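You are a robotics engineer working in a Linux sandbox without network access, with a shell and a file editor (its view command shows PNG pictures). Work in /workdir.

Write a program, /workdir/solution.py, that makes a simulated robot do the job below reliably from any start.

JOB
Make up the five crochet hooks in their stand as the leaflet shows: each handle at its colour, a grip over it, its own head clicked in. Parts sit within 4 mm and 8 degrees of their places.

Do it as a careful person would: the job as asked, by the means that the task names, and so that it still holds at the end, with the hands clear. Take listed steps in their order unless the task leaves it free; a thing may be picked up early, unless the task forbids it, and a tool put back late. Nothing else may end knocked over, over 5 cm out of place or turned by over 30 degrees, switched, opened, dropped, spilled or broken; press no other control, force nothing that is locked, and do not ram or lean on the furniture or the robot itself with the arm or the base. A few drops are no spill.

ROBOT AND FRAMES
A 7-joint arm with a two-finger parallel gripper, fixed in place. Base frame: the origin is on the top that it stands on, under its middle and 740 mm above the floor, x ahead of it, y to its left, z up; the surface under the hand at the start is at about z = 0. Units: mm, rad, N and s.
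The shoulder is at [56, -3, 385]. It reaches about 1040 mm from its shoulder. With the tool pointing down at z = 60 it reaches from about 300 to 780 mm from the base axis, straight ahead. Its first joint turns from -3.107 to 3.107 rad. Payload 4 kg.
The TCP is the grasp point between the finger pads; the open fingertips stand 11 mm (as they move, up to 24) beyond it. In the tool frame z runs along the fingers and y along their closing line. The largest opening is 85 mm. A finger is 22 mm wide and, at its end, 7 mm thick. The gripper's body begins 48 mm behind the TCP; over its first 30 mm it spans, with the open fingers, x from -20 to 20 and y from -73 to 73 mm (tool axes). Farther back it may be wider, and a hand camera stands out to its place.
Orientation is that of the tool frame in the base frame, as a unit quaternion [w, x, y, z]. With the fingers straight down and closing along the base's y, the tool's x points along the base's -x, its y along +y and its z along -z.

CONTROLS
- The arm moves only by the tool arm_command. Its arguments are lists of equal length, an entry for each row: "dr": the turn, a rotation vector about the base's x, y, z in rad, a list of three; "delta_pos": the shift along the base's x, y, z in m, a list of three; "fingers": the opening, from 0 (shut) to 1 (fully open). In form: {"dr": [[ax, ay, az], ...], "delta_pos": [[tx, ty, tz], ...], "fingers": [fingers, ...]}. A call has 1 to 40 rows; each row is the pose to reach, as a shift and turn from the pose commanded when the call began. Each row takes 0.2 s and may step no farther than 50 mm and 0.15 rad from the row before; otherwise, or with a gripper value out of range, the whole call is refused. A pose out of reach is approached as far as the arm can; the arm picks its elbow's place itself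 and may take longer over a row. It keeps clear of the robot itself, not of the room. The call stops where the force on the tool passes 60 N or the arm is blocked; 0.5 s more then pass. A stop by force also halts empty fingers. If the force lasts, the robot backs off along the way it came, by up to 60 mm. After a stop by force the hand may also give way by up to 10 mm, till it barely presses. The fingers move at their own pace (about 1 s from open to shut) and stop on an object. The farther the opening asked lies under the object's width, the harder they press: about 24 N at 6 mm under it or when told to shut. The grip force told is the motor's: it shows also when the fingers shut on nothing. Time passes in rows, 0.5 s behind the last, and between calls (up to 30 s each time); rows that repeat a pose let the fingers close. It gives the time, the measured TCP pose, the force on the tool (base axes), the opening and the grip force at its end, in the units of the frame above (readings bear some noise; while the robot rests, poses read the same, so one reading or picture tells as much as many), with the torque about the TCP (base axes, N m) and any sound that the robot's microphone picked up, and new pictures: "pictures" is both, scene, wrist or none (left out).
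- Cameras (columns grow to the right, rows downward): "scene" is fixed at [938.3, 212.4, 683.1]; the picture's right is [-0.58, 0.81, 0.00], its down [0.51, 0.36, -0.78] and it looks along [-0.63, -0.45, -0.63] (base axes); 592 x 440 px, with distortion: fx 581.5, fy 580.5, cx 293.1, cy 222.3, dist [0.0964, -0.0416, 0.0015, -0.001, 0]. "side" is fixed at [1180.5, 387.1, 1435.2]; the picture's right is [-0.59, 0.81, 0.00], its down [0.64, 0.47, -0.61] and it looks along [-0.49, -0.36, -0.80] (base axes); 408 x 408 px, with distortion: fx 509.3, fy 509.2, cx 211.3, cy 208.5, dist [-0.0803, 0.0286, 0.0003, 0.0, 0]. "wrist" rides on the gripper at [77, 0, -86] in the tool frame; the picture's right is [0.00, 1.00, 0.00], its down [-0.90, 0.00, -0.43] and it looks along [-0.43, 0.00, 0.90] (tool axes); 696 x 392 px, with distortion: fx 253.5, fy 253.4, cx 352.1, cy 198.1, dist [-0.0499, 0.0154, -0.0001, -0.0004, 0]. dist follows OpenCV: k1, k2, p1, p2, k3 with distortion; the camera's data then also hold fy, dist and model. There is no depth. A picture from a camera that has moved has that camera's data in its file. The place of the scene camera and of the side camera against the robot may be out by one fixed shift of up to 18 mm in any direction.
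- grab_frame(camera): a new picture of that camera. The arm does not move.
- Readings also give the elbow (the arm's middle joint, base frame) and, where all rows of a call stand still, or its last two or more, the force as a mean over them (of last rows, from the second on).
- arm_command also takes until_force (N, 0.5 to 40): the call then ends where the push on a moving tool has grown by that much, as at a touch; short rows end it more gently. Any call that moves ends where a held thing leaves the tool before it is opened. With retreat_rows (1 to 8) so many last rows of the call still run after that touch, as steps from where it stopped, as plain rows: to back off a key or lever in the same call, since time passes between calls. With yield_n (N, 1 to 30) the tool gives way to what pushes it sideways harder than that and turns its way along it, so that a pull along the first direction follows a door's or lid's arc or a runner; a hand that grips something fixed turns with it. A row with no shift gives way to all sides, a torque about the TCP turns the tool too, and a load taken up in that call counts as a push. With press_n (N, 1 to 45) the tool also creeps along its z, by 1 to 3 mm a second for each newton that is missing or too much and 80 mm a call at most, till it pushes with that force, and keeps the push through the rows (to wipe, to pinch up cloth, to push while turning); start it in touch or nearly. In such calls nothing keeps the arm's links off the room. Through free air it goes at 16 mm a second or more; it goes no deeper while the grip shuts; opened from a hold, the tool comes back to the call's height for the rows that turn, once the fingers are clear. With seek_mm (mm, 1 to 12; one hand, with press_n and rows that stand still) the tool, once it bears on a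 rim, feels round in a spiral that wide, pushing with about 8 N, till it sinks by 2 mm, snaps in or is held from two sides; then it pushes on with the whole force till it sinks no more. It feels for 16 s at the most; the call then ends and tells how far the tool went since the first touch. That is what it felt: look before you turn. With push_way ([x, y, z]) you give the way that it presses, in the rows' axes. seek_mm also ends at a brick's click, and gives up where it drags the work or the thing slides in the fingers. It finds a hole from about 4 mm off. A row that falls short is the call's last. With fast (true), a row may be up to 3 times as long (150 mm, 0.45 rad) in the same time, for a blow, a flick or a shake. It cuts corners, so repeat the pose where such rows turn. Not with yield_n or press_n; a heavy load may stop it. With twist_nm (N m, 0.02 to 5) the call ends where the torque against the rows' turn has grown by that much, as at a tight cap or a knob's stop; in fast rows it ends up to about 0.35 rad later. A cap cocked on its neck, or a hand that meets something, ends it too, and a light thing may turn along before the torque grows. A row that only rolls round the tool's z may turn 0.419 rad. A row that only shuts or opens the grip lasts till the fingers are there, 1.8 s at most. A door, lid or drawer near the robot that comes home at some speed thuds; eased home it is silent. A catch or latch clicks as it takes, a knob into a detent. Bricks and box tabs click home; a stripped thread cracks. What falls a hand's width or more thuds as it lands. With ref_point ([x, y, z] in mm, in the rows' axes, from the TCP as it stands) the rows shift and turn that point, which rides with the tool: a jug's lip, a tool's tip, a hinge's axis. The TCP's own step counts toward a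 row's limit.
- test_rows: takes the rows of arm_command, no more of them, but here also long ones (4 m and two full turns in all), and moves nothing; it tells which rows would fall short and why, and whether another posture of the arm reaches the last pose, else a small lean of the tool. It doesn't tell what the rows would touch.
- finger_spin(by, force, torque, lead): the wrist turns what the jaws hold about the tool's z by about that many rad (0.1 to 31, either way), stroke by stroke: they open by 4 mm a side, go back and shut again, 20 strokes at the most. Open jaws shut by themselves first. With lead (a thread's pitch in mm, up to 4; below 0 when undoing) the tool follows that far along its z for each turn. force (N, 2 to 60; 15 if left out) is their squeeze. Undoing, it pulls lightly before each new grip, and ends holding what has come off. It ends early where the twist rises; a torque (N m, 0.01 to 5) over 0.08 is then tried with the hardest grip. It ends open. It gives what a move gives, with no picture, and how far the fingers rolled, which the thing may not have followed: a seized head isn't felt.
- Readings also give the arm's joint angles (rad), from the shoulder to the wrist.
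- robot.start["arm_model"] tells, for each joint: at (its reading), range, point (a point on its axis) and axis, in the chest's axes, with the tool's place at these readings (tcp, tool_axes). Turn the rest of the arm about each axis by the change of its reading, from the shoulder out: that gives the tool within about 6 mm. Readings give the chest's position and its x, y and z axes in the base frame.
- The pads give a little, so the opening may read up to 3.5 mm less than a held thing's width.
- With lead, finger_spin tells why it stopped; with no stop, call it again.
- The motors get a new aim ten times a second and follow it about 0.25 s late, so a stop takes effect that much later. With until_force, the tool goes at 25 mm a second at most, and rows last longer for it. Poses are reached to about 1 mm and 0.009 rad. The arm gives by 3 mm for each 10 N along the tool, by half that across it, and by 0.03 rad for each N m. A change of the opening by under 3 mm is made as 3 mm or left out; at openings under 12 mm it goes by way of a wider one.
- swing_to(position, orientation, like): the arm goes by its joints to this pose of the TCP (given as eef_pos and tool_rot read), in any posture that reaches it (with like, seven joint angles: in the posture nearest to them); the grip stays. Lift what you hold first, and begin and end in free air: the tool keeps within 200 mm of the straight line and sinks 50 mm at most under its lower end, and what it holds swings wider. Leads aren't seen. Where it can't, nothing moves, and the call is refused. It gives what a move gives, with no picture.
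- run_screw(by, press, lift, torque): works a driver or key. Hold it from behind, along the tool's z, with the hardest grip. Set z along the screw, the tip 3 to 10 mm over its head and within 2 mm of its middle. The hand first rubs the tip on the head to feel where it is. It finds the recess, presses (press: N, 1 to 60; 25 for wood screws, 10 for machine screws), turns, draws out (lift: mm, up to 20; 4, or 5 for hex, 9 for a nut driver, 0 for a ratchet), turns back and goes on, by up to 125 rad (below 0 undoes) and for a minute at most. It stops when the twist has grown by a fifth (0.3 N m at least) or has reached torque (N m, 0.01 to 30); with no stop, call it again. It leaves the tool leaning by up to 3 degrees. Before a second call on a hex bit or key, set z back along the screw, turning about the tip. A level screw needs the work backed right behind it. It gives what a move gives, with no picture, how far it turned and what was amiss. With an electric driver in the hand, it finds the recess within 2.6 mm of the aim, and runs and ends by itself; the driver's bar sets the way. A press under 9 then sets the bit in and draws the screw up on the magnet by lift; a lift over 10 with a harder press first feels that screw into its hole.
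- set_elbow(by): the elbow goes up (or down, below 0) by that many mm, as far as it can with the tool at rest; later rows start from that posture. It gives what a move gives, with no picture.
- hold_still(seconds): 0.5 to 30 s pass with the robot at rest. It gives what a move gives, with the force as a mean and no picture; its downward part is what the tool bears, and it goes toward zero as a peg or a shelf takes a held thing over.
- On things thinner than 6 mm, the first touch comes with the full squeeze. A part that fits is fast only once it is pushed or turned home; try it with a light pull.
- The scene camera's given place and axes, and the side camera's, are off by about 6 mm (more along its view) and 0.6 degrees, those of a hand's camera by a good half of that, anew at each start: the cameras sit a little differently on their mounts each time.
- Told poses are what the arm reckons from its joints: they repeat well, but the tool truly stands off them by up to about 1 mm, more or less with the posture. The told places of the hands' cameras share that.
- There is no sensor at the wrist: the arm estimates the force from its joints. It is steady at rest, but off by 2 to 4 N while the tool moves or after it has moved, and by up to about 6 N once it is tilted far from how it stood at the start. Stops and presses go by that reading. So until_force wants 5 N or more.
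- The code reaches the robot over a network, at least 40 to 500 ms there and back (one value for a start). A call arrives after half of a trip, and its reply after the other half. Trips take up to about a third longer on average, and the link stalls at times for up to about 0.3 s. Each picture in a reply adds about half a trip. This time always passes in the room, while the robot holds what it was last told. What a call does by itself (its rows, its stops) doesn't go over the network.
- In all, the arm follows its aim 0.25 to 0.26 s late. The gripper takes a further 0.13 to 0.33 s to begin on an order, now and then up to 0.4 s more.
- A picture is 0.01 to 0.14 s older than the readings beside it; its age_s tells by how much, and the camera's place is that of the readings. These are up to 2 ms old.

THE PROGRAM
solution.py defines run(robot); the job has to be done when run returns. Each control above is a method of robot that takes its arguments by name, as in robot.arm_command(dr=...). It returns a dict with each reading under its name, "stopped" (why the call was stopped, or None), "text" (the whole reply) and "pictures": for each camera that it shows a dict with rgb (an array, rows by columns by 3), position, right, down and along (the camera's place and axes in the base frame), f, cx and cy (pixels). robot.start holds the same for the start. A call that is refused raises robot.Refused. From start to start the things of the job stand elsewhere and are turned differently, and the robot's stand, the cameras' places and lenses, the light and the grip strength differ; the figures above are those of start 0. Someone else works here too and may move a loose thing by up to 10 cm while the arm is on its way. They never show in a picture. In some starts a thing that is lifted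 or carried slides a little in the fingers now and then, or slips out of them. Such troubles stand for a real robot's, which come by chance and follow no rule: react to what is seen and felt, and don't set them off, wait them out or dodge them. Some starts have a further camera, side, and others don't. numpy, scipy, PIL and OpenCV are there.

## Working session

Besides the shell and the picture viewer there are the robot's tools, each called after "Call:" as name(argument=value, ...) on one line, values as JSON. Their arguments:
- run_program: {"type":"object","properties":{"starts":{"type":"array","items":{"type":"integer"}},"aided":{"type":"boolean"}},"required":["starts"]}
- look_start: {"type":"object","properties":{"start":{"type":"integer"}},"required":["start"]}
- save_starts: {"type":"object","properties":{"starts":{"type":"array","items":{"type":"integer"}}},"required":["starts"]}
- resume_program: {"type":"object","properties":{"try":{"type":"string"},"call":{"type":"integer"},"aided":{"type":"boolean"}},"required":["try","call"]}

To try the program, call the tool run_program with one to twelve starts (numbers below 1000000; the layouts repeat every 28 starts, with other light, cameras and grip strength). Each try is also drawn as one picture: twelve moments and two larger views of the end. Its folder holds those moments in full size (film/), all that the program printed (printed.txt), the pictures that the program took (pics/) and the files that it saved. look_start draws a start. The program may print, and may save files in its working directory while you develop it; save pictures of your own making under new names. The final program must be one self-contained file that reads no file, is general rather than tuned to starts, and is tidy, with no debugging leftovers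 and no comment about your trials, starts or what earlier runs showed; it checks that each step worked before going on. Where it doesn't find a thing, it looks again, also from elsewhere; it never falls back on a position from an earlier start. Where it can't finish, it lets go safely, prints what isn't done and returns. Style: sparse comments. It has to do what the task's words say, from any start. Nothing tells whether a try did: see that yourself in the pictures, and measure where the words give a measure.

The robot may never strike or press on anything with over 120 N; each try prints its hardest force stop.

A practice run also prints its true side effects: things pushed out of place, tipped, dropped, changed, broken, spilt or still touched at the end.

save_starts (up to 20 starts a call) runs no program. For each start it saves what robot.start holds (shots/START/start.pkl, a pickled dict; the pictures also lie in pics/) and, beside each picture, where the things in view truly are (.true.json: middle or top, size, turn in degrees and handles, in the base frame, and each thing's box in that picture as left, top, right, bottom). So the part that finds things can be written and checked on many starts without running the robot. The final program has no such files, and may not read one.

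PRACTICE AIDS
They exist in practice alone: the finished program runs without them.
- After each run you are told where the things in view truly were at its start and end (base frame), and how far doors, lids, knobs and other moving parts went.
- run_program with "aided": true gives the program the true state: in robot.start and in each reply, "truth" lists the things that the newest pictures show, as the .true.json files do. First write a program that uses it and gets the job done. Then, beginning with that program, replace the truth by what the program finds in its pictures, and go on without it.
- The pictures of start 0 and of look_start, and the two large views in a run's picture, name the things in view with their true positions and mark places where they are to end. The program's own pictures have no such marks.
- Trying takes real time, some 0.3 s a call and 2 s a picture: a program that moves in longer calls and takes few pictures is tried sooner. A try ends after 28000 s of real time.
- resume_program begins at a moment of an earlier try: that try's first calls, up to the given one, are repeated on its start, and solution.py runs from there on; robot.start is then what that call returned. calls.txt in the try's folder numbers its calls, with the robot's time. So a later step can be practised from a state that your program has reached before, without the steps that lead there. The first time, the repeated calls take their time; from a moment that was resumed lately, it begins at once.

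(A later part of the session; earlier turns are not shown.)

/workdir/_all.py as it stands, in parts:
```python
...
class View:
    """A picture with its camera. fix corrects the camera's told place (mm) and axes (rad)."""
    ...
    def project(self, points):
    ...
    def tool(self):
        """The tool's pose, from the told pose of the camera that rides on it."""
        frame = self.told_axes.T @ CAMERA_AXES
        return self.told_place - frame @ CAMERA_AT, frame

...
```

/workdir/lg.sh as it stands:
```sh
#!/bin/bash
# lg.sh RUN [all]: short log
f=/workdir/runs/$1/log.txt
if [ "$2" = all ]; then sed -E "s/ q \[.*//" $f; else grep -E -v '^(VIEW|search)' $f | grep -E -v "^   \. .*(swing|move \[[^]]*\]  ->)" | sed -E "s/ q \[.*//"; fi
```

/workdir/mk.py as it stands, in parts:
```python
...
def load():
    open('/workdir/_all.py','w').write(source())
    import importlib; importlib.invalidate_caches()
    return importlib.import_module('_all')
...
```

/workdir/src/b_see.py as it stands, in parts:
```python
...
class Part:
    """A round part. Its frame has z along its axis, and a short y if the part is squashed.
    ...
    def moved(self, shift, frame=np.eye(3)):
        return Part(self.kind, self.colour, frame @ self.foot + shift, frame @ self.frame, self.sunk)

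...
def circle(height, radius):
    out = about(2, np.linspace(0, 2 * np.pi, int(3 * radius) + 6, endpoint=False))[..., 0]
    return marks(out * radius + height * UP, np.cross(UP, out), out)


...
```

Call:
run_program(starts=[10,21,1,2,3,4,5,6,7,9], aided=true)

```text
start 10: the program ran to its end; ended at 690 s after 386 calls; force stops 0; side effects: none; picture: runs/014_start10/film.png
truly, at the start (base frame, mm): hook stand middle [277.0, 441.0, 17.0], turned 82.0 degrees; green hook handle middle [124.0, 594.0, 49.0], turned -93.0 degrees; rubber grip middle [149.0, 779.0, 20.0], turned 179.0 degrees; red hook handle middle [119.0, 494.0, 49.0], turned -93.0 degrees; rubber grip middle [270.0, 614.0, 20.0], turned -9.0 degrees; blue hook handle middle [129.0, 694.0, 49.0], turned -93.0 degrees; rubber grip middle [283.0, 232.0, 20.0], turned -49.0 degrees; purple hook handle middle [122.0, 544.0, 49.0], turned -93.0 degrees; rubber grip middle [369.0, 191.0, 20.0], turned -25.0 degrees; yellow hook handle middle [126.0, 644.0, 49.0], turned -93.0 degrees; rubber grip middle [233.0, 244.0, 20.0], turned -59.0 degrees; green hook head middle [136.0, 200.0, 44.0], turned -85.0 degrees; red hook head middle [123.0, 350.0, 44.0], turned -85.0 degrees; blue hook head middle [140.0, 151.0, 44.0], turned -85.0 degrees; purple hook head middle [127.0, 300.0, 44.0], turned -85.0 degrees; yellow hook head middle [131.0, 250.0, 44.0], turned -85.0 degrees
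truly, at the end (base frame, mm): hook stand middle [277.0, 441.0, 17.0], turned 82.0 degrees; green hook handle middle [263.0, 337.0, 55.0], turned -107.0 degrees; rubber grip middle [284.0, 491.0, 78.0], turned 29.0 degrees; red hook handle middle [271.0, 389.0, 55.0], turned -100.0 degrees; rubber grip middle [291.0, 544.0, 78.0], turned -9.0 degrees; blue hook handle middle [277.0, 441.0, 55.0], turned -93.0 degrees; rubber grip middle [271.0, 389.0, 78.0], turned -19.0 degrees; purple hook handle middle [284.0, 492.0, 55.0], turned -92.0 degrees; rubber grip middle [263.0, 337.0, 78.0], turned 42.0 degrees; yellow hook handle middle [291.0, 543.0, 55.0], turned -93.0 degrees; rubber grip middle [277.0, 441.0, 78.0], turned -22.0 degrees; green hook head middle [263.0, 337.0, 120.0], turned -100.0 degrees; red hook head middle [271.0, 389.0, 120.0], turned -92.0 degrees; blue hook head middle [277.0, 441.0, 120.0], turned -107.0 degrees; purple hook head middle [284.0, 492.0, 120.0], turned -89.0 degrees; yellow hook head middle [291.0, 544.0, 120.0], turned -78.0 degrees

start 21: the program ran to its end; ended at 662 s after 374 calls; force stops 0; side effects: none; picture: runs/014_start21/film.png
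truly, at the start (base frame, mm): hook stand middle [133.0, -557.0, 17.0], turned -57.0 degrees; green hook handle middle [341.0, -536.0, 49.0], turned 117.0 degrees; rubber grip middle [168.0, -763.0, 20.0], turned 74.0 degrees; red hook handle middle [296.0, -447.0, 49.0], turned 117.0 degrees; rubber grip middle [234.0, -696.0, 20.0], turned -42.0 degrees; blue hook handle middle [386.0, -625.0, 49.0], turned 117.0 degrees; rubber grip middle [-8.0, -454.0, 20.0], turned -178.0 degrees; purple hook handle middle [318.0, -492.0, 49.0], turned 117.0 degrees; rubber grip middle [-36.0, -484.0, 20.0], turned -139.0 degrees; yellow hook handle middle [364.0, -581.0, 49.0], turned 117.0 degrees; rubber grip middle [16.0, -397.0, 20.0], turned -161.0 degrees; green hook head middle [126.0, -290.0, 44.0], turned 153.0 degrees; red hook head middle [260.0, -358.0, 44.0], turned 153.0 degrees; blue hook head middle [81.0, -268.0, 44.0], turned 153.0 degrees; purple hook head middle [215.0, -335.0, 44.0], turned 153.0 degrees; yellow hook head middle [171.0, -313.0, 44.0], turned 153.0 degrees
truly, at the end (base frame, mm): hook stand middle [133.0, -557.0, 17.0], turned -57.0 degrees; green hook handle middle [77.0, -469.0, 55.0], turned 117.0 degrees; rubber grip middle [161.0, -600.0, 78.0], turned 67.0 degrees; red hook handle middle [105.0, -513.0, 55.0], turned 117.0 degrees; rubber grip middle [189.0, -645.0, 78.0], turned -51.0 degrees; blue hook handle middle [133.0, -557.0, 55.0], turned 109.0 degrees; rubber grip middle [106.0, -513.0, 78.0], turned 145.0 degrees; purple hook handle middle [161.0, -600.0, 55.0], turned 117.0 degrees; rubber grip middle [77.0, -469.0, 78.0], turned -110.0 degrees; yellow hook handle middle [189.0, -644.0, 55.0], turned 116.0 degrees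; rubber grip middle [133.0, -556.0, 78.0], turned -146.0 degrees; green hook head middle [77.0, -469.0, 120.0], turned 168.0 degrees; red hook head middle [105.0, -513.0, 120.0], turned 145.0 degrees; blue hook head middle [133.0, -557.0, 120.0], turned 176.0 degrees; purple hook head middle [161.0, -600.0, 120.0], turned 153.0 degrees; yellow hook head middle [189.0, -644.0, 120.0], turned -155.0 degrees

start 1: the program ran to its end; ended at 920 s after 401 calls; force stops 0; side effects: none; picture: runs/014_start1/film.png
truly, at the start (base frame, mm): hook stand middle [224.0, -498.0, 17.0], turned 144.0 degrees; green hook handle middle [438.0, -463.0, 49.0], turned 117.0 degrees; rubber grip middle [417.0, -665.0, 20.0], turned -160.0 degrees; red hook handle middle [393.0, -374.0, 49.0], turned 117.0 degrees; rubber grip middle [348.0, -617.0, 20.0], turned 135.0 degrees; blue hook handle middle [484.0, -552.0, 49.0], turned 117.0 degrees; rubber grip middle [39.0, -408.0, 20.0], turned 44.0 degrees; purple hook handle middle [416.0, -418.0, 49.0], turned 117.0 degrees; rubber grip middle [112.0, -365.0, 20.0], turned 137.0 degrees; yellow hook handle middle [461.0, -508.0, 49.0], turned 117.0 degrees; rubber grip middle [72.0, -307.0, 20.0], turned -75.0 degrees; green hook head middle [239.0, -212.0, 44.0], turned 115.0 degrees; red hook head middle [303.0, -348.0, 44.0], turned 115.0 degrees; blue hook head middle [218.0, -167.0, 44.0], turned 115.0 degrees; purple hook head middle [282.0, -302.0, 44.0], turned 115.0 degrees; yellow hook head middle [261.0, -257.0, 44.0], turned 115.0 degrees
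truly, at the end (base frame, mm): hook stand middle [224.0, -498.0, 17.0], turned 144.0 degrees; green hook handle middle [308.0, -559.0, 55.0], turned 117.0 degrees; rubber grip middle [266.0, -528.0, 78.0], turned -138.0 degrees; red hook handle middle [266.0, -528.0, 55.0], turned 116.0 degrees; rubber grip middle [307.0, -559.0, 78.0], turned 135.0 degrees; blue hook handle middle [224.0, -498.0, 55.0], turned 116.0 degrees; rubber grip middle [139.0, -436.0, 78.0], turned 67.0 degrees; purple hook handle middle [182.0, -467.0, 55.0], turned 117.0 degrees; rubber grip middle [224.0, -498.0, 78.0], turned 144.0 degrees; yellow hook handle middle [140.0, -436.0, 55.0], turned 114.0 degrees; rubber grip middle [182.0, -467.0, 78.0], turned -43.0 degrees; green hook head middle [308.0, -559.0, 120.0], turned 137.0 degrees; red hook head middle [266.0, -528.0, 120.0], turned 115.0 degrees; blue hook head middle [224.0, -498.0, 120.0], turned 123.0 degrees; purple hook head middle [182.0, -467.0, 120.0], turned 108.0 degrees; yellow hook head middle [140.0, -436.0, 120.0], turned 132.0 degrees

start 2: the program ran to its end; ended at 779 s after 395 calls; force stops 0; side effects: none; picture: runs/014_start2/film.png
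truly, at the start (base frame, mm): hook stand middle [125.0, -490.0, 17.0], turned 129.0 degrees; green hook handle middle [363.0, -487.0, 49.0], turned 147.0 degrees; rubber grip middle [196.0, -704.0, 20.0], turned 86.0 degrees; red hook handle middle [279.0, -433.0, 49.0], turned 147.0 degrees; rubber grip middle [233.0, -632.0, 20.0], turned -20.0 degrees; blue hook handle middle [447.0, -542.0, 49.0], turned 147.0 degrees; rubber grip middle [20.0, -338.0, 20.0], turned -161.0 degrees; purple hook handle middle [321.0, -460.0, 49.0], turned 147.0 degrees; rubber grip middle [-28.0, -281.0, 20.0], turned 102.0 degrees; yellow hook handle middle [405.0, -514.0, 49.0], turned 147.0 degrees; rubber grip middle [-69.0, -342.0, 20.0], turned 90.0 degrees; green hook head middle [67.0, -258.0, 44.0], turned 139.0 degrees; red hook head middle [181.0, -356.0, 44.0], turned 139.0 degrees; blue hook head middle [29.0, -226.0, 44.0], turned 139.0 degrees; purple hook head middle [143.0, -323.0, 44.0], turned 139.0 degrees; yellow hook head middle [105.0, -291.0, 44.0], turned 139.0 degrees
truly, at the end (base frame, mm): hook stand middle [125.0, -490.0, 17.0], turned 129.0 degrees; green hook handle middle [190.0, -570.0, 55.0], turned 147.0 degrees; rubber grip middle [157.0, -530.0, 78.0], turned 94.0 degrees; red hook handle middle [157.0, -530.0, 55.0], turned 148.0 degrees; rubber grip middle [190.0, -570.0, 78.0], turned -22.0 degrees; blue hook handle middle [124.0, -489.0, 55.0], turned 147.0 degrees; rubber grip middle [59.0, -408.0, 78.0], turned -139.0 degrees; purple hook handle middle [92.0, -449.0, 55.0], turned 140.0 degrees; rubber grip middle [124.0, -489.0, 78.0], turned 155.0 degrees; yellow hook handle middle [59.0, -409.0, 55.0], turned 132.0 degrees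; rubber grip middle [91.0, -449.0, 78.0], turned 136.0 degrees; green hook head middle [190.0, -570.0, 120.0], turned 139.0 degrees; red hook head middle [157.0, -530.0, 120.0], turned 139.0 degrees; blue hook head middle [124.0, -490.0, 120.0], turned -175.0 degrees; purple hook head middle [92.0, -449.0, 120.0], turned 132.0 degrees; yellow hook head middle [59.0, -409.0, 120.0], turned 169.0 degrees

start 3: the program ran to its end; ended at 770 s after 410 calls; force stops 0; side effects: none; picture: runs/014_start3/film.png
truly, at the start (base frame, mm): hook stand middle [420.0, -295.0, 17.0], turned -175.0 degrees; green hook handle middle [600.0, -133.0, 49.0], turned 155.0 degrees; rubber grip middle [788.0, -353.0, 20.0], turned 93.0 degrees; red hook handle middle [509.0, -91.0, 49.0], turned 155.0 degrees; rubber grip middle [605.0, -273.0, 20.0], turned -140.0 degrees; blue hook handle middle [691.0, -174.0, 49.0], turned 155.0 degrees; rubber grip middle [235.0, -286.0, 20.0], turned -104.0 degrees; purple hook handle middle [554.0, -112.0, 49.0], turned 155.0 degrees; rubber grip middle [219.0, -337.0, 20.0], turned -151.0 degrees; yellow hook handle middle [645.0, -153.0, 49.0], turned 155.0 degrees; rubber grip middle [166.0, -454.0, 20.0], turned 170.0 degrees; green hook head middle [248.0, -171.0, 44.0], turned -177.0 degrees; red hook head middle [398.0, -162.0, 44.0], turned -177.0 degrees; blue hook head middle [198.0, -174.0, 44.0], turned -177.0 degrees; purple hook head middle [348.0, -165.0, 44.0], turned -177.0 degrees; yellow hook head middle [298.0, -168.0, 44.0], turned -177.0 degrees
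truly, at the end (base frame, mm): hook stand middle [420.0, -295.0, 17.0], turned -175.0 degrees; green hook handle middle [523.0, -286.0, 55.0], turned 155.0 degrees; rubber grip middle [471.0, -290.0, 78.0], turned 150.0 degrees; red hook handle middle [471.0, -291.0, 55.0], turned 155.0 degrees; rubber grip middle [524.0, -286.0, 78.0], turned -141.0 degrees; blue hook handle middle [419.0, -295.0, 55.0], turned 155.0 degrees; rubber grip middle [367.0, -299.0, 78.0], turned -74.0 degrees; purple hook handle middle [367.0, -299.0, 55.0], turned 155.0 degrees; rubber grip middle [315.0, -304.0, 78.0], turned -154.0 degrees; yellow hook handle middle [315.0, -304.0, 55.0], turned 151.0 degrees; rubber grip middle [419.0, -295.0, 78.0], turned 168.0 degrees; green hook head middle [523.0, -286.0, 121.0], turned -14.0 degrees; red hook head middle [471.0, -291.0, 120.0], turned 176.0 degrees; blue hook head middle [420.0, -295.0, 120.0], turned -108.0 degrees; purple hook head middle [367.0, -299.0, 120.0], turned 176.0 degrees; yellow hook head middle [316.0, -304.0, 120.0], turned -139.0 degrees

start 4: the program ran to its end; ended at 785 s after 311 calls; force stops 0; side effects: none; picture: runs/014_start4/film.png
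truly, at the start (base frame, mm): hook stand middle [337.0, -353.0, 17.0], turned 165.0 degrees; green hook handle middle [487.0, -194.0, 49.0], turned 179.0 degrees; rubber grip middle [559.0, -373.0, 20.0], turned 66.0 degrees; red hook handle middle [387.0, -192.0, 49.0], turned 179.0 degrees; rubber grip middle [530.0, -297.0, 20.0], turned -96.0 degrees; blue hook handle middle [587.0, -196.0, 49.0], turned 179.0 degrees; rubber grip middle [140.0, -382.0, 20.0], turned 78.0 degrees; purple hook handle middle [437.0, -193.0, 49.0], turned 179.0 degrees; rubber grip middle [89.0, -416.0, 20.0], turned -27.0 degrees; yellow hook handle middle [537.0, -195.0, 49.0], turned 179.0 degrees; rubber grip middle [82.0, -286.0, 20.0], turned 149.0 degrees; green hook head middle [147.0, -216.0, 44.0], turned -172.0 degrees; red hook head middle [295.0, -194.0, 44.0], turned -172.0 degrees; blue hook head middle [97.0, -223.0, 44.0], turned -172.0 degrees; purple hook head middle [246.0, -201.0, 44.0], turned -172.0 degrees; yellow hook head middle [196.0, -209.0, 44.0], turned -172.0 degrees
truly, at the end (base frame, mm): hook stand middle [337.0, -353.0, 17.0], turned 165.0 degrees; green hook handle middle [438.0, -379.0, 55.0], turned 177.0 degrees; rubber grip middle [438.0, -379.0, 78.0], turned 68.0 degrees; red hook handle middle [387.0, -367.0, 55.0], turned 176.0 degrees; rubber grip middle [415.0, -356.0, 45.0], turned 135.0 degrees; blue hook handle middle [337.0, -352.0, 55.0], turned 179.0 degrees; rubber grip middle [287.0, -339.0, 78.0], turned 100.0 degrees; purple hook handle middle [287.0, -339.0, 55.0], turned 180.0 degrees; rubber grip middle [237.0, -327.0, 78.0], turned -3.0 degrees; yellow hook handle middle [237.0, -326.0, 55.0], turned 156.0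 degrees; rubber grip middle [337.0, -352.0, 78.0], turned -152.0 degrees; green hook head middle [147.0, -216.0, 44.0], turned -172.0 degrees; red hook head middle [295.0, -194.0, 44.0], turned -172.0 degrees; blue hook head middle [97.0, -223.0, 44.0], turned -172.0 degrees; purple hook head middle [246.0, -201.0, 44.0], turned -172.0 degrees; yellow hook head middle [196.0, -209.0, 44.0], turned -172.0 degrees
Not done: the grip of the red hook.
Not done: the head of the green hook.
Not done: the head of the red hook.
Not done: the head of the blue hook.
Not done: the head of the purple hook.
Not done: the head of the yellow hook.

start 5: the program ran to its end; ended at 767 s after 376 calls; force stops 0; side effects: none; picture: runs/014_start5/film.png
truly, at the start (base frame, mm): hook stand middle [172.0, -453.0, 17.0], turned 142.0 degrees; green hook handle middle [367.0, -333.0, 49.0], turned 125.0 degrees; rubber grip middle [420.0, -691.0, 20.0], turned -171.0 degrees; red hook handle middle [310.0, -251.0, 49.0], turned 125.0 degrees; rubber grip middle [365.0, -529.0, 20.0], turned -55.0 degrees; blue hook handle middle [425.0, -415.0, 49.0], turned 125.0 degrees; rubber grip middle [76.0, -302.0, 20.0], turned 171.0 degrees; purple hook handle middle [339.0, -292.0, 49.0], turned 125.0 degrees; rubber grip middle [21.0, -324.0, 20.0], turned 147.0 degrees; yellow hook handle middle [396.0, -374.0, 49.0], turned 125.0 degrees; rubber grip middle [-28.0, -279.0, 20.0], turned 88.0 degrees; green hook head middle [135.0, -268.0, 44.0], turned 141.0 degrees; red hook head middle [251.0, -363.0, 44.0], turned 141.0 degrees; blue hook head middle [96.0, -237.0, 44.0], turned 141.0 degrees; purple hook head middle [212.0, -332.0, 44.0], turned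 141.0 degrees; yellow hook head middle [174.0, -300.0, 44.0], turned 141.0 degrees
truly, at the end (base frame, mm): hook stand middle [172.0, -453.0, 17.0], turned 142.0 degrees; green hook handle middle [254.0, -516.0, 55.0], turned 125.0 degrees; rubber grip middle [213.0, -484.0, 78.0], turned -123.0 degrees; red hook handle middle [213.0, -484.0, 55.0], turned 116.0 degrees; rubber grip middle [254.0, -515.0, 78.0], turned -54.0 degrees; blue hook handle middle [172.0, -452.0, 55.0], turned 126.0 degrees; rubber grip middle [171.0, -452.0, 78.0], turned -113.0 degrees; purple hook handle middle [130.0, -420.0, 55.0], turned 117.0 degrees; rubber grip middle [90.0, -389.0, 78.0], turned -174.0 degrees; yellow hook handle middle [89.0, -388.0, 55.0], turned 110.0 degrees; rubber grip middle [131.0, -421.0, 78.0], turned 148.0 degrees; green hook head middle [254.0, -516.0, 120.0], turned 148.0 degrees; red hook head middle [213.0, -484.0, 120.0], turned 133.0 degrees; blue hook head middle [172.0, -452.0, 120.0], turned -174.0 degrees; purple hook head middle [130.0, -421.0, 120.0], turned 133.0 degrees; yellow hook head middle [90.0, -389.0, 120.0], turned 163.0 degrees

start 6: the program ran to its end; ended at 685 s after 286 calls; force stops 0; side effects: none; picture: runs/014_start6/film.png
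truly, at the start (base frame, mm): hook stand middle [737.0, 250.0, 17.0], turned -127.0 degrees; green hook handle middle [602.0, 398.0, 49.0], turned -132.0 degrees; rubber grip middle [823.0, 500.0, 20.0], turned 155.0 degrees; red hook handle middle [535.0, 324.0, 49.0], turned -132.0 degrees; rubber grip middle [922.0, 285.0, 20.0], turned 57.0 degrees; blue hook handle middle [669.0, 472.0, 49.0], turned -132.0 degrees; rubber grip middle [565.0, 125.0, 20.0], turned 0.0 degrees; purple hook handle middle [568.0, 361.0, 49.0], turned -132.0 degrees; rubber grip middle [650.0, 77.0, 20.0], turned -170.0 degrees; yellow hook handle middle [636.0, 435.0, 49.0], turned -132.0 degrees; rubber grip middle [570.0, 50.0, 20.0], turned -109.0 degrees; green hook head middle [506.0, 194.0, 44.0], turned -135.0 degrees; red hook head middle [612.0, 301.0, 44.0], turned -135.0 degrees; blue hook head middle [470.0, 159.0, 44.0], turned -135.0 degrees; purple hook head middle [576.0, 265.0, 44.0], turned -135.0 degrees; yellow hook head middle [541.0, 230.0, 44.0], turned -135.0 degrees
truly, at the end (base frame, mm): hook stand middle [737.0, 250.0, 17.0], turned -127.0 degrees; green hook handle middle [799.0, 333.0, 55.0], turned -139.0 degrees; rubber grip middle [799.0, 333.0, 78.0], turned 161.0 degrees; red hook handle middle [768.0, 292.0, 55.0], turned -162.0 degrees; rubber grip middle [806.0, 200.0, 10.0], turned 21.0 degrees; blue hook handle middle [738.0, 250.0, 55.0], turned -125.0 degrees; rubber grip middle [707.0, 208.0, 78.0], turned -2.0 degrees; purple hook handle middle [707.0, 208.0, 55.0], turned -133.0 degrees; rubber grip middle [676.0, 166.0, 78.0], turned -170.0 degrees; yellow hook handle middle [676.0, 166.0, 55.0], turned -139.0 degrees; rubber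 grip middle [738.0, 250.0, 78.0], turned -140.0 degrees; green hook head middle [506.0, 194.0, 44.0], turned -135.0 degrees; red hook head middle [612.0, 301.0, 44.0], turned -135.0 degrees; blue hook head middle [470.0, 159.0, 44.0], turned -135.0 degrees; purple hook head middle [576.0, 265.0, 44.0], turned -135.0 degrees; yellow hook head middle [541.0, 230.0, 44.0], turned -135.0 degrees
Not done: the grip of the red hook.
Not done: the head of the green hook.
Not done: the head of the red hook.
Not done: the head of the blue hook.
Not done: the head of the purple hook.
Not done: the head of the yellow hook.

start 7: the program ran to its end; ended at 783 s after 373 calls; force stops 0; side effects: none; picture: runs/014_start7/film.png
truly, at the start (base frame, mm): hook stand middle [432.0, -268.0, 17.0], turned -179.0 degrees; green hook handle middle [564.0, -84.0, 49.0], turned -176.0 degrees; rubber grip middle [728.0, -107.0, 20.0], turned -48.0 degrees; red hook handle middle [464.0, -91.0, 49.0], turned -176.0 degrees; rubber grip middle [492.0, -150.0, 20.0], turned 161.0 degrees; blue hook handle middle [663.0, -77.0, 49.0], turned -176.0 degrees; rubber grip middle [211.0, -274.0, 20.0], turned 168.0 degrees; purple hook handle middle [514.0, -88.0, 49.0], turned -176.0 degrees; rubber grip middle [192.0, -231.0, 20.0], turned 170.0 degrees; yellow hook handle middle [613.0, -81.0, 49.0], turned -176.0 degrees; rubber grip middle [123.0, -248.0, 20.0], turned 149.0 degrees; green hook head middle [228.0, -114.0, 44.0], turned -159.0 degrees; red hook head middle [367.0, -59.0, 44.0], turned -159.0 degrees; blue hook head middle [181.0, -133.0, 44.0], turned -159.0 degrees; purple hook head middle [321.0, -78.0, 44.0], turned -159.0 degrees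; yellow hook head middle [274.0, -96.0, 44.0], turned -159.0 degrees
truly, at the end (base frame, mm): hook stand middle [432.0, -268.0, 17.0], turned -179.0 degrees; green hook handle middle [535.0, -267.0, 55.0], turned -177.0 degrees; rubber grip middle [535.0, -267.0, 78.0], turned -49.0 degrees; red hook handle middle [483.0, -267.0, 55.0], turned 176.0 degrees; rubber grip middle [483.0, -267.0, 78.0], turned -153.0 degrees; blue hook handle middle [431.0, -268.0, 55.0], turned -177.0 degrees; rubber grip middle [327.0, -270.0, 78.0], turned -155.0 degrees; purple hook handle middle [380.0, -269.0, 55.0], turned 177.0 degrees; rubber grip middle [379.0, -269.0, 78.0], turned -138.0 degrees; yellow hook handle middle [327.0, -269.0, 55.0], turned 139.0 degrees; rubber grip middle [431.0, -267.0, 78.0], turned -137.0 degrees; green hook head middle [535.0, -267.0, 120.0], turned -166.0 degrees; red hook head middle [484.0, -267.0, 120.0], turned -166.0 degrees; blue hook head middle [432.0, -268.0, 120.0], turned 156.0 degrees; purple hook head middle [380.0, -269.0, 120.0], turned -173.0 degrees; yellow hook head middle [327.0, -269.0, 120.0], turned -136.0 degrees

start 9: the program ran to its end; ended at 726 s after 378 calls; force stops 0; side effects: none; picture: runs/014_start9/film.png
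truly, at the start (base frame, mm): hook stand middle [443.0, -374.0, 17.0], turned -175.0 degrees; green hook handle middle [547.0, -122.0, 49.0], turned -177.0 degrees; rubber grip middle [788.0, -243.0, 20.0], turned -91.0 degrees; red hook handle middle [447.0, -128.0, 49.0], turned -177.0 degrees; rubber grip middle [665.0, -272.0, 20.0], turned 72.0 degrees; blue hook handle middle [647.0, -117.0, 49.0], turned -177.0 degrees; rubber grip middle [244.0, -398.0, 20.0], turned 72.0 degrees; purple hook handle middle [497.0, -125.0, 49.0], turned -177.0 degrees; rubber grip middle [272.0, -310.0, 20.0], turned 136.0 degrees; yellow hook handle middle [597.0, -120.0, 49.0], turned -177.0 degrees; rubber grip middle [161.0, -423.0, 20.0], turned -151.0 degrees; green hook head middle [205.0, -236.0, 44.0], turned 179.0 degrees; red hook head middle [355.0, -238.0, 44.0], turned 179.0 degrees; blue hook head middle [155.0, -236.0, 44.0], turned 179.0 degrees; purple hook head middle [305.0, -237.0, 44.0], turned 179.0 degrees; yellow hook head middle [255.0, -237.0, 44.0], turned 179.0 degrees
truly, at the end (base frame, mm): hook stand middle [443.0, -374.0, 17.0], turned -175.0 degrees; green hook handle middle [546.0, -365.0, 55.0], turned -177.0 degrees; rubber grip middle [494.0, -370.0, 78.0], turned -75.0 degrees; red hook handle middle [495.0, -369.0, 55.0], turned 176.0 degrees; rubber grip middle [546.0, -365.0, 78.0], turned 72.0 degrees; blue hook handle middle [443.0, -374.0, 55.0], turned -176.0 degrees; rubber grip middle [391.0, -378.0, 78.0], turned 94.0 degrees; purple hook handle middle [391.0, -379.0, 55.0], turned -177.0 degrees; rubber grip middle [442.0, -374.0, 78.0], turned -178.0 degrees; yellow hook handle middle [339.0, -383.0, 55.0], turned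 -177.0 degrees; rubber grip middle [339.0, -383.0, 78.0], turned -119.0 degrees; green hook head middle [547.0, -365.0, 120.0], turned -128.0 degrees; red hook head middle [495.0, -369.0, 120.0], turned 180.0 degrees; blue hook head middle [443.0, -374.0, 120.0], turned -113.0 degrees; purple hook head middle [391.0, -379.0, 120.0], turned 179.0 degrees; yellow hook head middle [339.0, -383.0, 120.0], turned -129.0 degrees
```

```bash
cd /workdir; for r in 10 21 1 2 3 4 5 6 7 9; do echo == $r; ./lg.sh 014_start$r all | grep -E "BIG|TROUBLE|MISS|not seen|no way|refused|look_from|missing \[\(|stand again|heard.*thud|left the tool" | sed -E 's/; the commanded pose.*gap/ gap/' | uniq | cut -c1-170| head -14; done
```

```text
== 10
TRUE head off(part axes) [-0.   0.7 -2. ] tilt 0 pred tilt 0 yaw -107.0 [140.0, 208.0] gap 15.6 29.4 BIG
TRUE head off(part axes) [-0.  -0.3 -2.1] tilt 0 pred tilt 0 yaw -107.0 [120.0, 188.0] gap 15.6 29.3 BIG
== 21
== 1
   . 554.3 move [ 115.6 -367.1   64.9]  -> [115.3, -367.2, 64.9] stopped in row 1: the held thing left the tool gap 18.4 
TRUE grip off(part axes) [  0.3  -2.6 -23.4] tilt 9 pred tilt 0 yaw 145.0 [0.0, 42.0] gap 18.4 0.2 BIG
TROUBLE a grip is not in the hand
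== 2
TROUBLE a grip is no longer where it was
== 3
   . 326.8 move [ 217.4 -339.6   39.9]  -> [217.9, -339.5, 39.1] stopped in row 3: the held thing left the tool gap 21.2 
   . 637.3 swing [ 401.3 -256.8  219. ] [-0.65  0.71  0.02  1.52 -0.03  1.23 -0.04] -> [382.7, -249.1, 219.4] the held thing left the tool gap 0.0 {'heard': 'thud'}
TROUBLE the arm did not get to where it was sent
== 4
   . 288.8 move [ 530.4 -296.4   40.2]  -> [530.5, -296.2, 40.6] stopped in row 1: the held thing left the tool gap 19.9 
TROUBLE a grip is not in the hand
missing [('grip', 'black', 1)]
   . 470.5 move [ 559.4 -372.4   40.2]  -> [559.6, -372.6, 40.7] stopped in row 1: the held thing left the tool gap 19.9 
   . 472.1 move [ 559.4 -372.4   40.2]  -> [559.1, -372.1, 39.9] stopped in row 3: the held thing left the tool gap 22.4 
   . 521.2 move [  89.8 -417.1   40.1]  -> [89.9, -416.6, 39.8] stopped in row 1: the held thing left the tool gap 19.3 
TROUBLE no grip is to be had
missing [('grip', 'black', 1)]
== 5
TRUE grip off(part axes) [-1.7  0.   0.5] tilt 0 pred tilt 0 yaw -114.0 [142.0, 182.0] gap 20.1 2.1 BIG
== 6
TRUE handle off(part axes) [-0.1 -1.8  0.5] tilt 0 pred tilt 0 yaw -139.0 [125.0, 211.0] gap 10.8 33.0 BIG
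TRUE handle off(part axes) [ 0.9 -1.9 -0.4] tilt 0 pred tilt 0 yaw -162.0 [125.0, 211.0] gap 10.8 32.9 BIG
TRUE handle off(part axes) [ 1.  -1.5 -0.4] tilt 0 pred tilt 0 yaw -162.0 [58.0, 144.0] gap 10.8 32.6 BIG
TRUE handle off(part axes) [ 1.3 -2.  -0. ] tilt 0 pred tilt 0 yaw -132.0 [6.0, 92.0] gap 10.8 33.0 BIG
TRUE handle off(part axes) [ 1.3 -1.6  0.1] tilt 0 pred tilt 0 yaw -132.0 [126.0, 212.0] gap 10.8 32.9 BIG
TRUE handle off(part axes) [ 0.7 -2.1  0.4] tilt 0 pred tilt 0 yaw -125.0 [58.0, 144.0] gap 10.8 32.6 BIG
TRUE handle off(part axes) [ 0.6 -2.   0.5] tilt 0 pred tilt 0 yaw -132.0 [6.0, 92.0] gap 10.8 33.1 BIG
TRUE handle off(part axes) [ 1.  -2.   0.9] tilt 0 pred tilt 0 yaw -132.0 [31.0, 118.0] gap 10.8 32.4 BIG
TRUE handle off(part axes) [ 1.3 -1.3  0.1] tilt 0 pred tilt 0 yaw -132.0 [126.0, 212.0] gap 10.8 32.6 BIG
TRUE handle off(part axes) [ 0.5 -1.8  0.2] tilt 0 pred tilt 0 yaw -140.0 [125.0, 211.0] gap 10.8 32.7 BIG
TRUE grip off(part axes) [-1.4 -0.9  0.6] tilt 0 pred tilt 0 yaw -1.0 [0.0, 40.0] gap 20.0 2.4 BIG
   . 443.4 move [571.1  47.3  40.1]  -> [571.1, 47.3, 40.3] stopped in row 1: the held thing left the tool gap 20.5 
TRUE grip off(part axes) [ 0.7 -2.   0.5] tilt 0 pred tilt 0 yaw 155.0 [0.0, 40.0] gap 19.5 2.8 BIG
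TRUE grip off(part axes) [ 0.9 -2.3  0.2] tilt 0 pred tilt 0 yaw 155.0 [25.0, 65.0] gap 19.5 2.8 BIG
== 7
== 9
   . 385.7 move [ 244.8 -398.9   40.2]  -> [244.9, -398.9, 40.1] stopped in row 3: the held thing left the tool gap 27.5 
   . 471.7 move [ 783.8 -242.8   39.8]  -> [783.5, -242.9, 40.0] stopped in row 1: the held thing left the tool gap 19.6 
```

```bash
cd /workdir && f() { ./lg.sh $1 all | sed -E 's/; the commanded pose.* F / F /' | grep -v "^search.*\[\]" | cut -c1-190; }; echo ==10; f 014_start10 | grep -m1 -B12 -A8 BIG | grep -v VIEW; echo ==1;  f 014_start1 | grep -m1 -B9 -A3 BIG| grep -v VIEW; echo ==3; f 014_start3 | grep -m1 -B4 -A4 thud| grep -v VIEW; f 014_start3 | grep -A100 thud | grep -E "search head|GRASP|close_in|TRUE|HOME|FITTED|missing" | head -22; grep -h -m1 "left the tool" runs/014_start1/log.txt
```

```text
==10
TRUE head off(part axes) [0.3 0.5 0.4] tilt 0 pred tilt 0 yaw -85.0 [35.0, 103.0] gap 15.6 28.9 
   . 666.8 move [151.2 153.1 169.8]  -> [151.1, 152.7, 170.2]  F [0.6, -0.5, -1.1] gap 15.6 
   . 667.9 move [151.2 153.1 169.8]  -> [151.0, 152.6, 169.9]  F [0.8, -0.3, -1.1] gap 15.6 
TRUE head off(part axes) [ 0.3 -0.4  1. ] tilt 0 pred tilt 0 yaw -85.0 [130.0, 199.0] gap 15.6 28.7 
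   . 669.1 move [151.2 153.1 214.8]  -> [151.1, 152.9, 214.9]  F [0.0, 0.7, 1.2] gap 15.6 
   . 670.1 move [151.2 153.1 259.8]  -> [151.3, 152.9, 259.4]  F [-1.3, 0.4, -1.6] gap 15.6 
   . 672.0 swing [238.7 298.9 257.2] [ 0.72  0.61  0.    1.72 -0.36  1.33 -0.49] -> [238.9, 299.1, 257.1]  F [0.6, 0.1, -1.5] gap 15.6 
   . 673.9 swing [287.8 439.2 259.8] [ 0.79  0.83  0.    1.27 -0.49  1.47 -0.77] -> [287.4, 439.0, 259.7]  F [-0.6, 0.9, -1.4] gap 15.6 
   . 674.9 move [287.8 439.2 181.8]  -> [287.9, 439.5, 181.8]  F [-0.3, 0.2, -0.9] gap 15.6 
   . 676.1 move [287.8 439.2 181.8]  -> [287.4, 439.1, 181.8]  F [-1.0, -0.4, -0.9] gap 15.6 
TRUE head off(part axes) [-0.   0.7 -2. ] tilt 0 pred tilt 0 yaw -107.0 [140.0, 208.0] gap 15.6 29.4 BIG
stand labels 0.98 share 0.96 [ 0.13  0.44 -0.06]
   . 678.0 move [287.8 439.2 161.8] {'until_force': 12} -> [287.2, 439.1, 161.6]  F [-1.7, -1.1, -0.1] gap 15.6 
TRUE head off(part axes) [-0.  -0.3 -2.1] tilt 0 pred tilt 0 yaw -107.0 [120.0, 188.0] gap 15.6 29.3 BIG
TRUE head off(part axes) [-0.  -0.3 -2.1] tilt 0 pred tilt 0 yaw -107.0 [120.0, 188.0] gap 15.6 29.3 BIG
stand labels 0.95 share 0.98 [-0.21 -0.09  0.04]
close_in a grip score 0.96 share 0.70 [-0.09  0.35 -0.04] [ 0.01 -0.01]
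top share 0.87 [-0.5  -0.33  0.74]
==1
   . 549.8 move [ 115.6 -367.1   39.9]  -> [115.4, -366.9, 40.1]  F [1.4, 0.9, 0.5] gap 19.9 
closed 19.9 3.3
   . 551.4 move [ 115.6 -367.1   39.9]  -> [115.4, -366.9, 40.1]  F [1.4, 0.9, 0.5] gap 19.9 
TRUE grip off(part axes) [ 0.1 -0.   0.4] tilt 0 pred tilt 0 yaw 137.0 [0.0, 39.0] gap 19.9 3.7 
   . 553.4 move [ 115.6 -367.1   64.9]  -> [115.4, -366.8, 65.1]  F [0.3, 0.1, -1.2] gap 19.9 
   . 554.3 move [ 115.6 -367.1   64.9]  -> [115.3, -367.2, 64.9] stopped in row 1: the held thing left the tool F [0.8, -0.5, -0.8] gap 18.4 
   . 556.2 move [ 115.6 -367.1   64.9]  -> [115.3, -367.2, 65.0]  F [0.8, -0.4, -0.8] gap 18.4 
TRUE grip off(part axes) [  0.3  -2.6 -23.4] tilt 9 pred tilt 0 yaw 145.0 [0.0, 42.0] gap 18.4 0.2 BIG
   . 558.0 move [ 115.6 -367.1  159.9]  -> [115.4, -366.9, 160.0]  F [1.4, 1.2, -0.2] gap 18.4 
TROUBLE a grip is not in the hand
   . 559.5 move [ 115.6 -367.1  159.9]  -> [115.4, -367.0, 159.6]  F [1.2, 1.0, 0.1] gap 28.3 
==3
   . 633.7 move [ 252.8 -174.7  170.2]  -> [252.4, -174.7, 170.2]  F [1.1, 0.1, 0.3] gap 15.9 
TRUE head off(part axes) [ 0.4 -0.2  0.1] tilt 0 pred tilt 0 yaw -177.0 [130.0, 199.0] gap 15.9 38.6 
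   . 635.0 move [ 252.8 -174.7  215.2]  -> [253.2, -174.9, 216.0]  F [1.1, -1.2, -1.2] gap 15.9 
   . 637.3 swing [ 401.3 -256.8  219. ] [-0.65  0.71  0.02  1.52 -0.03  1.23 -0.04] -> [382.7, -249.1, 219.4] the held thing left the tool F [1.9, -0.2, 0.0] gap 0.0 {'heard': 'thud'}
TROUBLE the arm did not get to where it was sent
   . 638.7 move [ 382.7 -249.1  219.4]  -> [382.6, -249.2, 219.4]  F [1.9, -0.1, 0.0] gap 20.0 
   . 639.9 move [ 382.7 -249.1  260. ]  -> [382.6, -249.1, 259.9]  F [1.5, -0.8, -1.8] gap 20.0 
   . 643.0 swing [ 419.1 -295.   310. ] [-0.69  0.45 -0.    1.59 -0.    1.1  -0.8 ] -> [418.5, -294.9, 310.4]  F [0.9, 0.1, 0.2] gap 20.0 
search head blue False [(np.float64(0.82), [199.0, -174.0, 30.0])]
search head green True [(np.float64(0.66), [395.0, -232.0, 8.0])]
missing []
GRASP the blue head [ 198.71 -173.82   29.8 ] cost 2.25 tilt -24
close_in the blue head score 0.97 share 0.70 [ 0.    0.08 -0.  ] [0.12 0.06]
close_in the blue head score 0.97 share 0.59 [-0.08 -0.35 -0.  ] [0.11 0.06]
TRUE head off(part axes) [ 0.4 -0.6 -0. ] tilt 0 pred tilt 0 yaw -176.0 [10.0, 79.0] gap 15.9 38.9 
TRUE head off(part axes) [ 0.1 -0.1 -0. ] tilt 0 pred tilt 0 yaw -176.0 [35.0, 104.0] gap 15.9 38.4 
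TRUE head off(part axes) [ 0.9 -0.2  0.1] tilt 0 pred tilt 0 yaw -176.0 [130.0, 198.0] gap 15.9 38.5 
TRUE head off(part axes) [ 0.6 -0.   0.9] tilt 0 pred tilt 0 yaw -108.0 [142.0, 211.0] gap 15.7 38.8 
TRUE head off(part axes) [ 0.1 -0.5  0.1] tilt 0 pred tilt 0 yaw -108.0 [122.0, 190.0] gap 15.7 38.7 
TRUE head off(part axes) [ 0.1 -0.5  0.1] tilt 0 pred tilt 0 yaw -108.0 [122.0, 190.0] gap 15.7 38.7 
close_in a grip score 0.74 share 0.56 [ 1.51  0.75 -0.02] [0.   0.01]
HOME head short -0.6 snap
close_in the blue head score 0.97 share 0.90 [ 0.4   0.65 -0.  ] [0. 0.]
FITTED head 2 [ 0.4   0.65 -0.  ]
GRASP the green head [ 394.92 -232.48    7.64] cost 4.37 tilt -42
close_in the green head score 0.97 share 0.70 [-0.42 -0.2   0.11] [45.93 34.26]
close_in the green head score 0.97 share 0.80 [0.16 0.04 0.28] [46.31 33.74]
TRUE head off(part axes) [0.  0.5 1.2] tilt 90 pred tilt 90 yaw 126.0 [-3.0, 19.0] gap 15.9 39.0 
   . 554.3 move [ 115.6 -367.1   64.9]  -> [115.3, -367.2, 64.9] stopped in row 1: the held thing left the tool; the commanded pose is now the measured one F [0.8, -0.5, -0.8] gap 18.4  q [-1.28  0.84  0.04  1.98  0.26  0.49  0.55]
```

```bash
cd /workdir && f() { ./lg.sh $1 all | sed -E 's/; the commanded pose.* F / F /' | grep -v "^search.*\[\]" | cut -c1-190; }; echo ==4; f 014_start4 | grep -m1 -B24 -A1 TROUBLE | grep -v VIEW; echo ==6;  f 014_start6 | grep -B22 -A1 -m1 TROUBLE| grep -v VIEW;  f 014_start6 | grep -E "TROUBLE|search grip|missing" | tail -12; echo ==2; f 014_start2 | grep -B6 -A30 -m1 TROUBLE | grep -E "GRASP|close_in|search grip|TROUBLE"
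```

```text
==4
GRASP a grip [ 530.6  -296.29   19.5 ] cost 0.03 tilt -0
   . 279.6 move [ 530.6 -296.3  160.3]  -> [530.7, -295.6, 160.1]  F [-0.4, -1.6, 0.8] gap 37.5 
close_in a grip score 0.91 share 1.00 [-0.04 -0.07 -0.01] [-0.46 -0.05]
   . 284.1 move [ 530.5 -296.4   80.3] {'until_force': 12} -> [530.8, -296.3, 79.8]  F [2.5, -0.1, -0.9] gap 37.5 
close_in a grip score 0.83 share 0.95 [-0.09 -0.04 -0.06] [-0.37 -0.01]
   . 286.8 move [ 530.4 -296.4   40.2] {'until_force': 12} -> [530.5, -296.2, 40.4]  F [0.8, -1.6, -0.1] gap 37.5 
   . 288.8 move [ 530.4 -296.4   40.2]  -> [530.5, -296.2, 40.6] stopped in row 1: the held thing left the tool F [0.7, -1.8, 0.1] gap 19.9 
   . 289.8 move [ 530.4 -296.4   40.2]  -> [530.5, -296.1, 40.6]  F [0.6, -1.7, 0.3] gap 19.6 
   . 291.1 move [ 530.4 -296.4   40.2]  -> [530.5, -296.1, 40.6]  F [0.7, -1.6, 0.2] gap 19.6 
closed 19.6 1.7
   . 292.4 move [ 530.4 -296.4   40.2]  -> [530.5, -296.1, 40.6]  F [0.6, -1.7, 0.2] gap 19.6 
TRUE grip off(part axes) [-0.7 -0.4 -0.2] tilt 0 pred tilt 0 yaw -95.0 [0.0, 40.0] gap 19.6 1.4 
   . 293.9 move [ 530.4 -296.4   65.2]  -> [530.4, -296.3, 65.5]  F [1.4, -0.9, -1.8] gap 19.6 
   . 295.2 move [ 530.4 -296.4   65.2]  -> [530.3, -296.2, 65.0]  F [1.4, -0.9, -1.9] gap 19.6 
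TRUE grip off(part axes) [-0.1  0.8 -0.3] tilt 0 pred tilt 0 yaw -95.0 [24.0, 64.0] gap 19.6 1.9 
   . 296.6 move [ 530.4 -296.4  160.2]  -> [529.6, -295.7, 160.0]  F [-0.1, -1.5, -2.6] gap 19.6 
   . 297.9 move [ 530.4 -296.4  160.2]  -> [529.8, -295.8, 160.0]  F [-0.1, -1.4, -1.9] gap 19.6 
TRUE grip off(part axes) [-0.1 -0.  -0.4] tilt 0 pred tilt 0 yaw -95.0 [119.0, 159.0] gap 19.6 1.3 
   . 299.7 swing [ 424.4 -372.5  182.3] [-0.8   0.74 -0.    1.54  0.    0.87  0.4 ] -> [424.3, -372.3, 182.0]  F [0.7, -0.2, -0.8] gap 19.6 
TROUBLE a grip is not in the hand
   . 301.0 move [ 424.4 -372.5  182.3]  -> [424.5, -372.1, 182.0]  F [0.7, -0.2, -0.7] gap 29.7 
==6
stand labels 0.94 share 0.95 [-0.08 -0.71  0.35]
   . 571.6 move [784.3 279.7 157.6] {'until_force': 12} -> [784.0, 279.4, 157.7]  F [-0.7, 1.9, 0.5] gap 20.0 
TRUE grip off(part axes) [ 1.9 -0.6  0.5] tilt 0 pred tilt 0 yaw -9.0 [122.0, 162.0] gap 20.0 2.7 BIG
TRUE grip off(part axes) [ 1.9 -0.6  0.5] tilt 0 pred tilt 0 yaw -9.0 [122.0, 162.0] gap 20.0 2.7 BIG
stand labels 0.94 share 0.90 [-0.42 -0.44 -0.11]
close_in the red handle score 0.84 share 0.71 [ 0.68 -1.6   0.  ] [-0.54  0.81]
handle top at [ 0.38 -1.15 39.7 ]
   . 573.3 move [761.7 294.7 157.6]  -> [762.0, 294.5, 157.9]  F [0.3, 1.3, 0.7] gap 20.0 
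   . 575.2 move [761.7 294.7 138.1] {'until_force': 10} -> [761.5, 294.4, 138.4]  F [-0.4, 1.0, -0.1] gap 20.0 
   . 577.8 move [761.7 294.7 127.1] {'until_force': 12} -> [761.4, 294.6, 127.6]  F [-0.8, 3.7, 2.8] gap 20.8 
ENTER grip lag 0.5
   . 582.4 move [761.7 294.7  91.4] {'until_force': 14} -> [761.9, 295.2, 96.8] stopped in row 17: the held thing left the tool F [1.2, 2.2, 1.6] gap 19.5 
   . 584.4 move [761.7 294.7  91.4] {'until_force': 14} -> [762.4, 294.9, 93.6]  F [0.6, 0.7, 3.9] gap 19.5 
HOME grip short 0.2
   . 586.3 move [761.7 294.7  94.1]  -> [762.1, 295.1, 94.5]  F [-0.4, 1.1, -0.6] gap 19.5 
   . 588.6 move [761.7 294.7  94.1]  -> [762.2, 295.1, 94.6]  F [-0.4, 1.2, -0.5] gap 32.5 
   . 590.2 move [761.7 294.7 114.1]  -> [761.8, 294.7, 113.6]  F [-0.1, 1.3, -2.6] gap 32.5 
   . 591.9 move [761.7 294.7 164.1]  -> [762.1, 294.5, 163.7]  F [-1.4, 1.9, 0.1] gap 32.5 
close_in a grip score 0.00 share 0.07 [ 2.81 -0.98  0.  ] [ 0. -0.]
FITTED grip 1 None
TROUBLE a grip does not show in its place
   . 594.2 move [761.7 294.7 260. ]  -> [762.0, 294.7, 259.9]  F [-0.7, 2.3, 0.2] gap 32.5 
search grip black False [(np.float64(0.91), [571.0, 49.0, 19.0]), (np.float64(0.93), [566.0, 124.0, 19.0]), (np.float64(0.9), [651.0, 76.0, 19.0]), (np.float64(0.85), [924.0, 284.0, 20.0]), 
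missing []
TROUBLE a grip does not show in its place
search grip black False [(np.float64(0.34), [452.0, 462.0, 20.0])]
search grip black True [(np.float64(0.75), [807.0, 200.0, 10.0]), (np.float64(0.2), [455.0, 462.0, 11.0]), (np.float64(0.28), [498.0, 525.0, 11.0])]
missing []
TROUBLE no grip is to be had
search grip black False [(np.float64(0.32), [452.0, 464.0, 20.0])]
search grip black True [(np.float64(0.73), [807.0, 200.0, 10.0]), (np.float64(0.22), [454.0, 462.0, 11.0])]
missing []
==2
close_in a grip score 0.93 share 0.98 [0.34 0.23 0.01] [ 0.36 -0.19]
close_in a grip score 0.00 share 0.00 [0. 0. 0.] [ 0.36 -0.19]
TROUBLE a grip is no longer where it was
```

```bash
cd /workdir
cat > hd.py <<'E'
"""held views dataset"""
import pickle,glob,re,numpy as np,cv2,mk
A=mk.load()
def held_views(runs):
    out=[]
    for r in runs:
        for f in sorted(glob.glob(f'/workdir/runs/{r}/view*.pkl')):
            d=pickle.load(open(f,'rb'))
            if d['held']: out.append((r,int(f[-7:-4]),d['held'][0],d['held'][1],float(np.degrees(np.arctan2(d['held'][3][0,2],-d['held'][3][2,2]))),float(d['pic']['position'][2])))
    return out
def get(r,n):
    d=pickle.load(open(f'/workdir/runs/{r}/view{n:03d}.pkl','rb'))
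    v=A.View(d['pic'],d['fix'],d['gap'])
    return v,(A.Part(*d['held']) if d['held'] else None),d
def crop(v,part,half=60,scale=3,dots=None,gamma=0.6):
    cx,cy=np.round(v.project(part.middle)).astype(int); x0,y0=cx-half*2//3,cy-half
    im=cv2.copyMakeBorder(255*(v.rgb/255)**gamma,200,200,200,200,cv2.BORDER_CONSTANT)[y0+200:y0+200+2*half,x0+200:x0+200+half*4//3]
    im=np.clip(cv2.resize(im,None,fx=scale,fy=scale,interpolation=cv2.INTER_CUBIC),0,255).astype(np.uint8)
    for pts,col in dots or []:
        for p in pts:
            q=(p-(x0,y0)+0.5)*scale-0.5
            if abs(q).max()<5000: cv2.circle(im,tuple(np.round(q*16).astype(int).tolist()),12,col,-1,cv2.LINE_AA,4)
    return im
def sheet(ims,labels,cols,out='/workdir/v/m.png'):
    ims=[i.copy() for i in ims]
    for i,l in zip(ims,labels):
        for k,t in enumerate(l.split('\n')): cv2.putText(i,t,(2,12+13*k),0,0.42,(255,0,0),1,cv2.LINE_AA)
    while len(ims)%cols: ims.append(0*ims[0])
    cv2.imwrite(out,np.vstack([np.hstack(ims[i:i+cols]) for i in range(0,len(ims),cols)])[...,::-1])
if __name__=='__main__':
    runs=[r.split('/')[-1] for r in sorted(glob.glob('/workdir/runs/01[34]_*'))]
    pickle.dump(held_views(runs),open('/workdir/held.pkl','wb'))
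E
python3 hd.py; python3 - <<'E'
from hd import *
H=pickle.load(open('held.pkl','rb')); print(len(H))
rng=np.random.default_rng(0); ims=[];labs=[]
for kind in ('handle','grip','head'):
    L=[h for h in H if h[2]==kind]; L.sort(key=lambda h:h[4])
    for i in np.linspace(0,len(L)-1,7).astype(int) if kind!='handle' else np.array([0,.1,.3,.5,.7,.9,.99])*len(L):
        h=L[int(i)]; v,held,d=get(h[0],h[1]); p=held.moved(*v.tool())
        ims.append(crop(v,p)); labs.append(f'{h[0][4:]} v{h[1]} {h[4]:.0f}')
sheet(ims,labs,7)
E
```

```text
953
```

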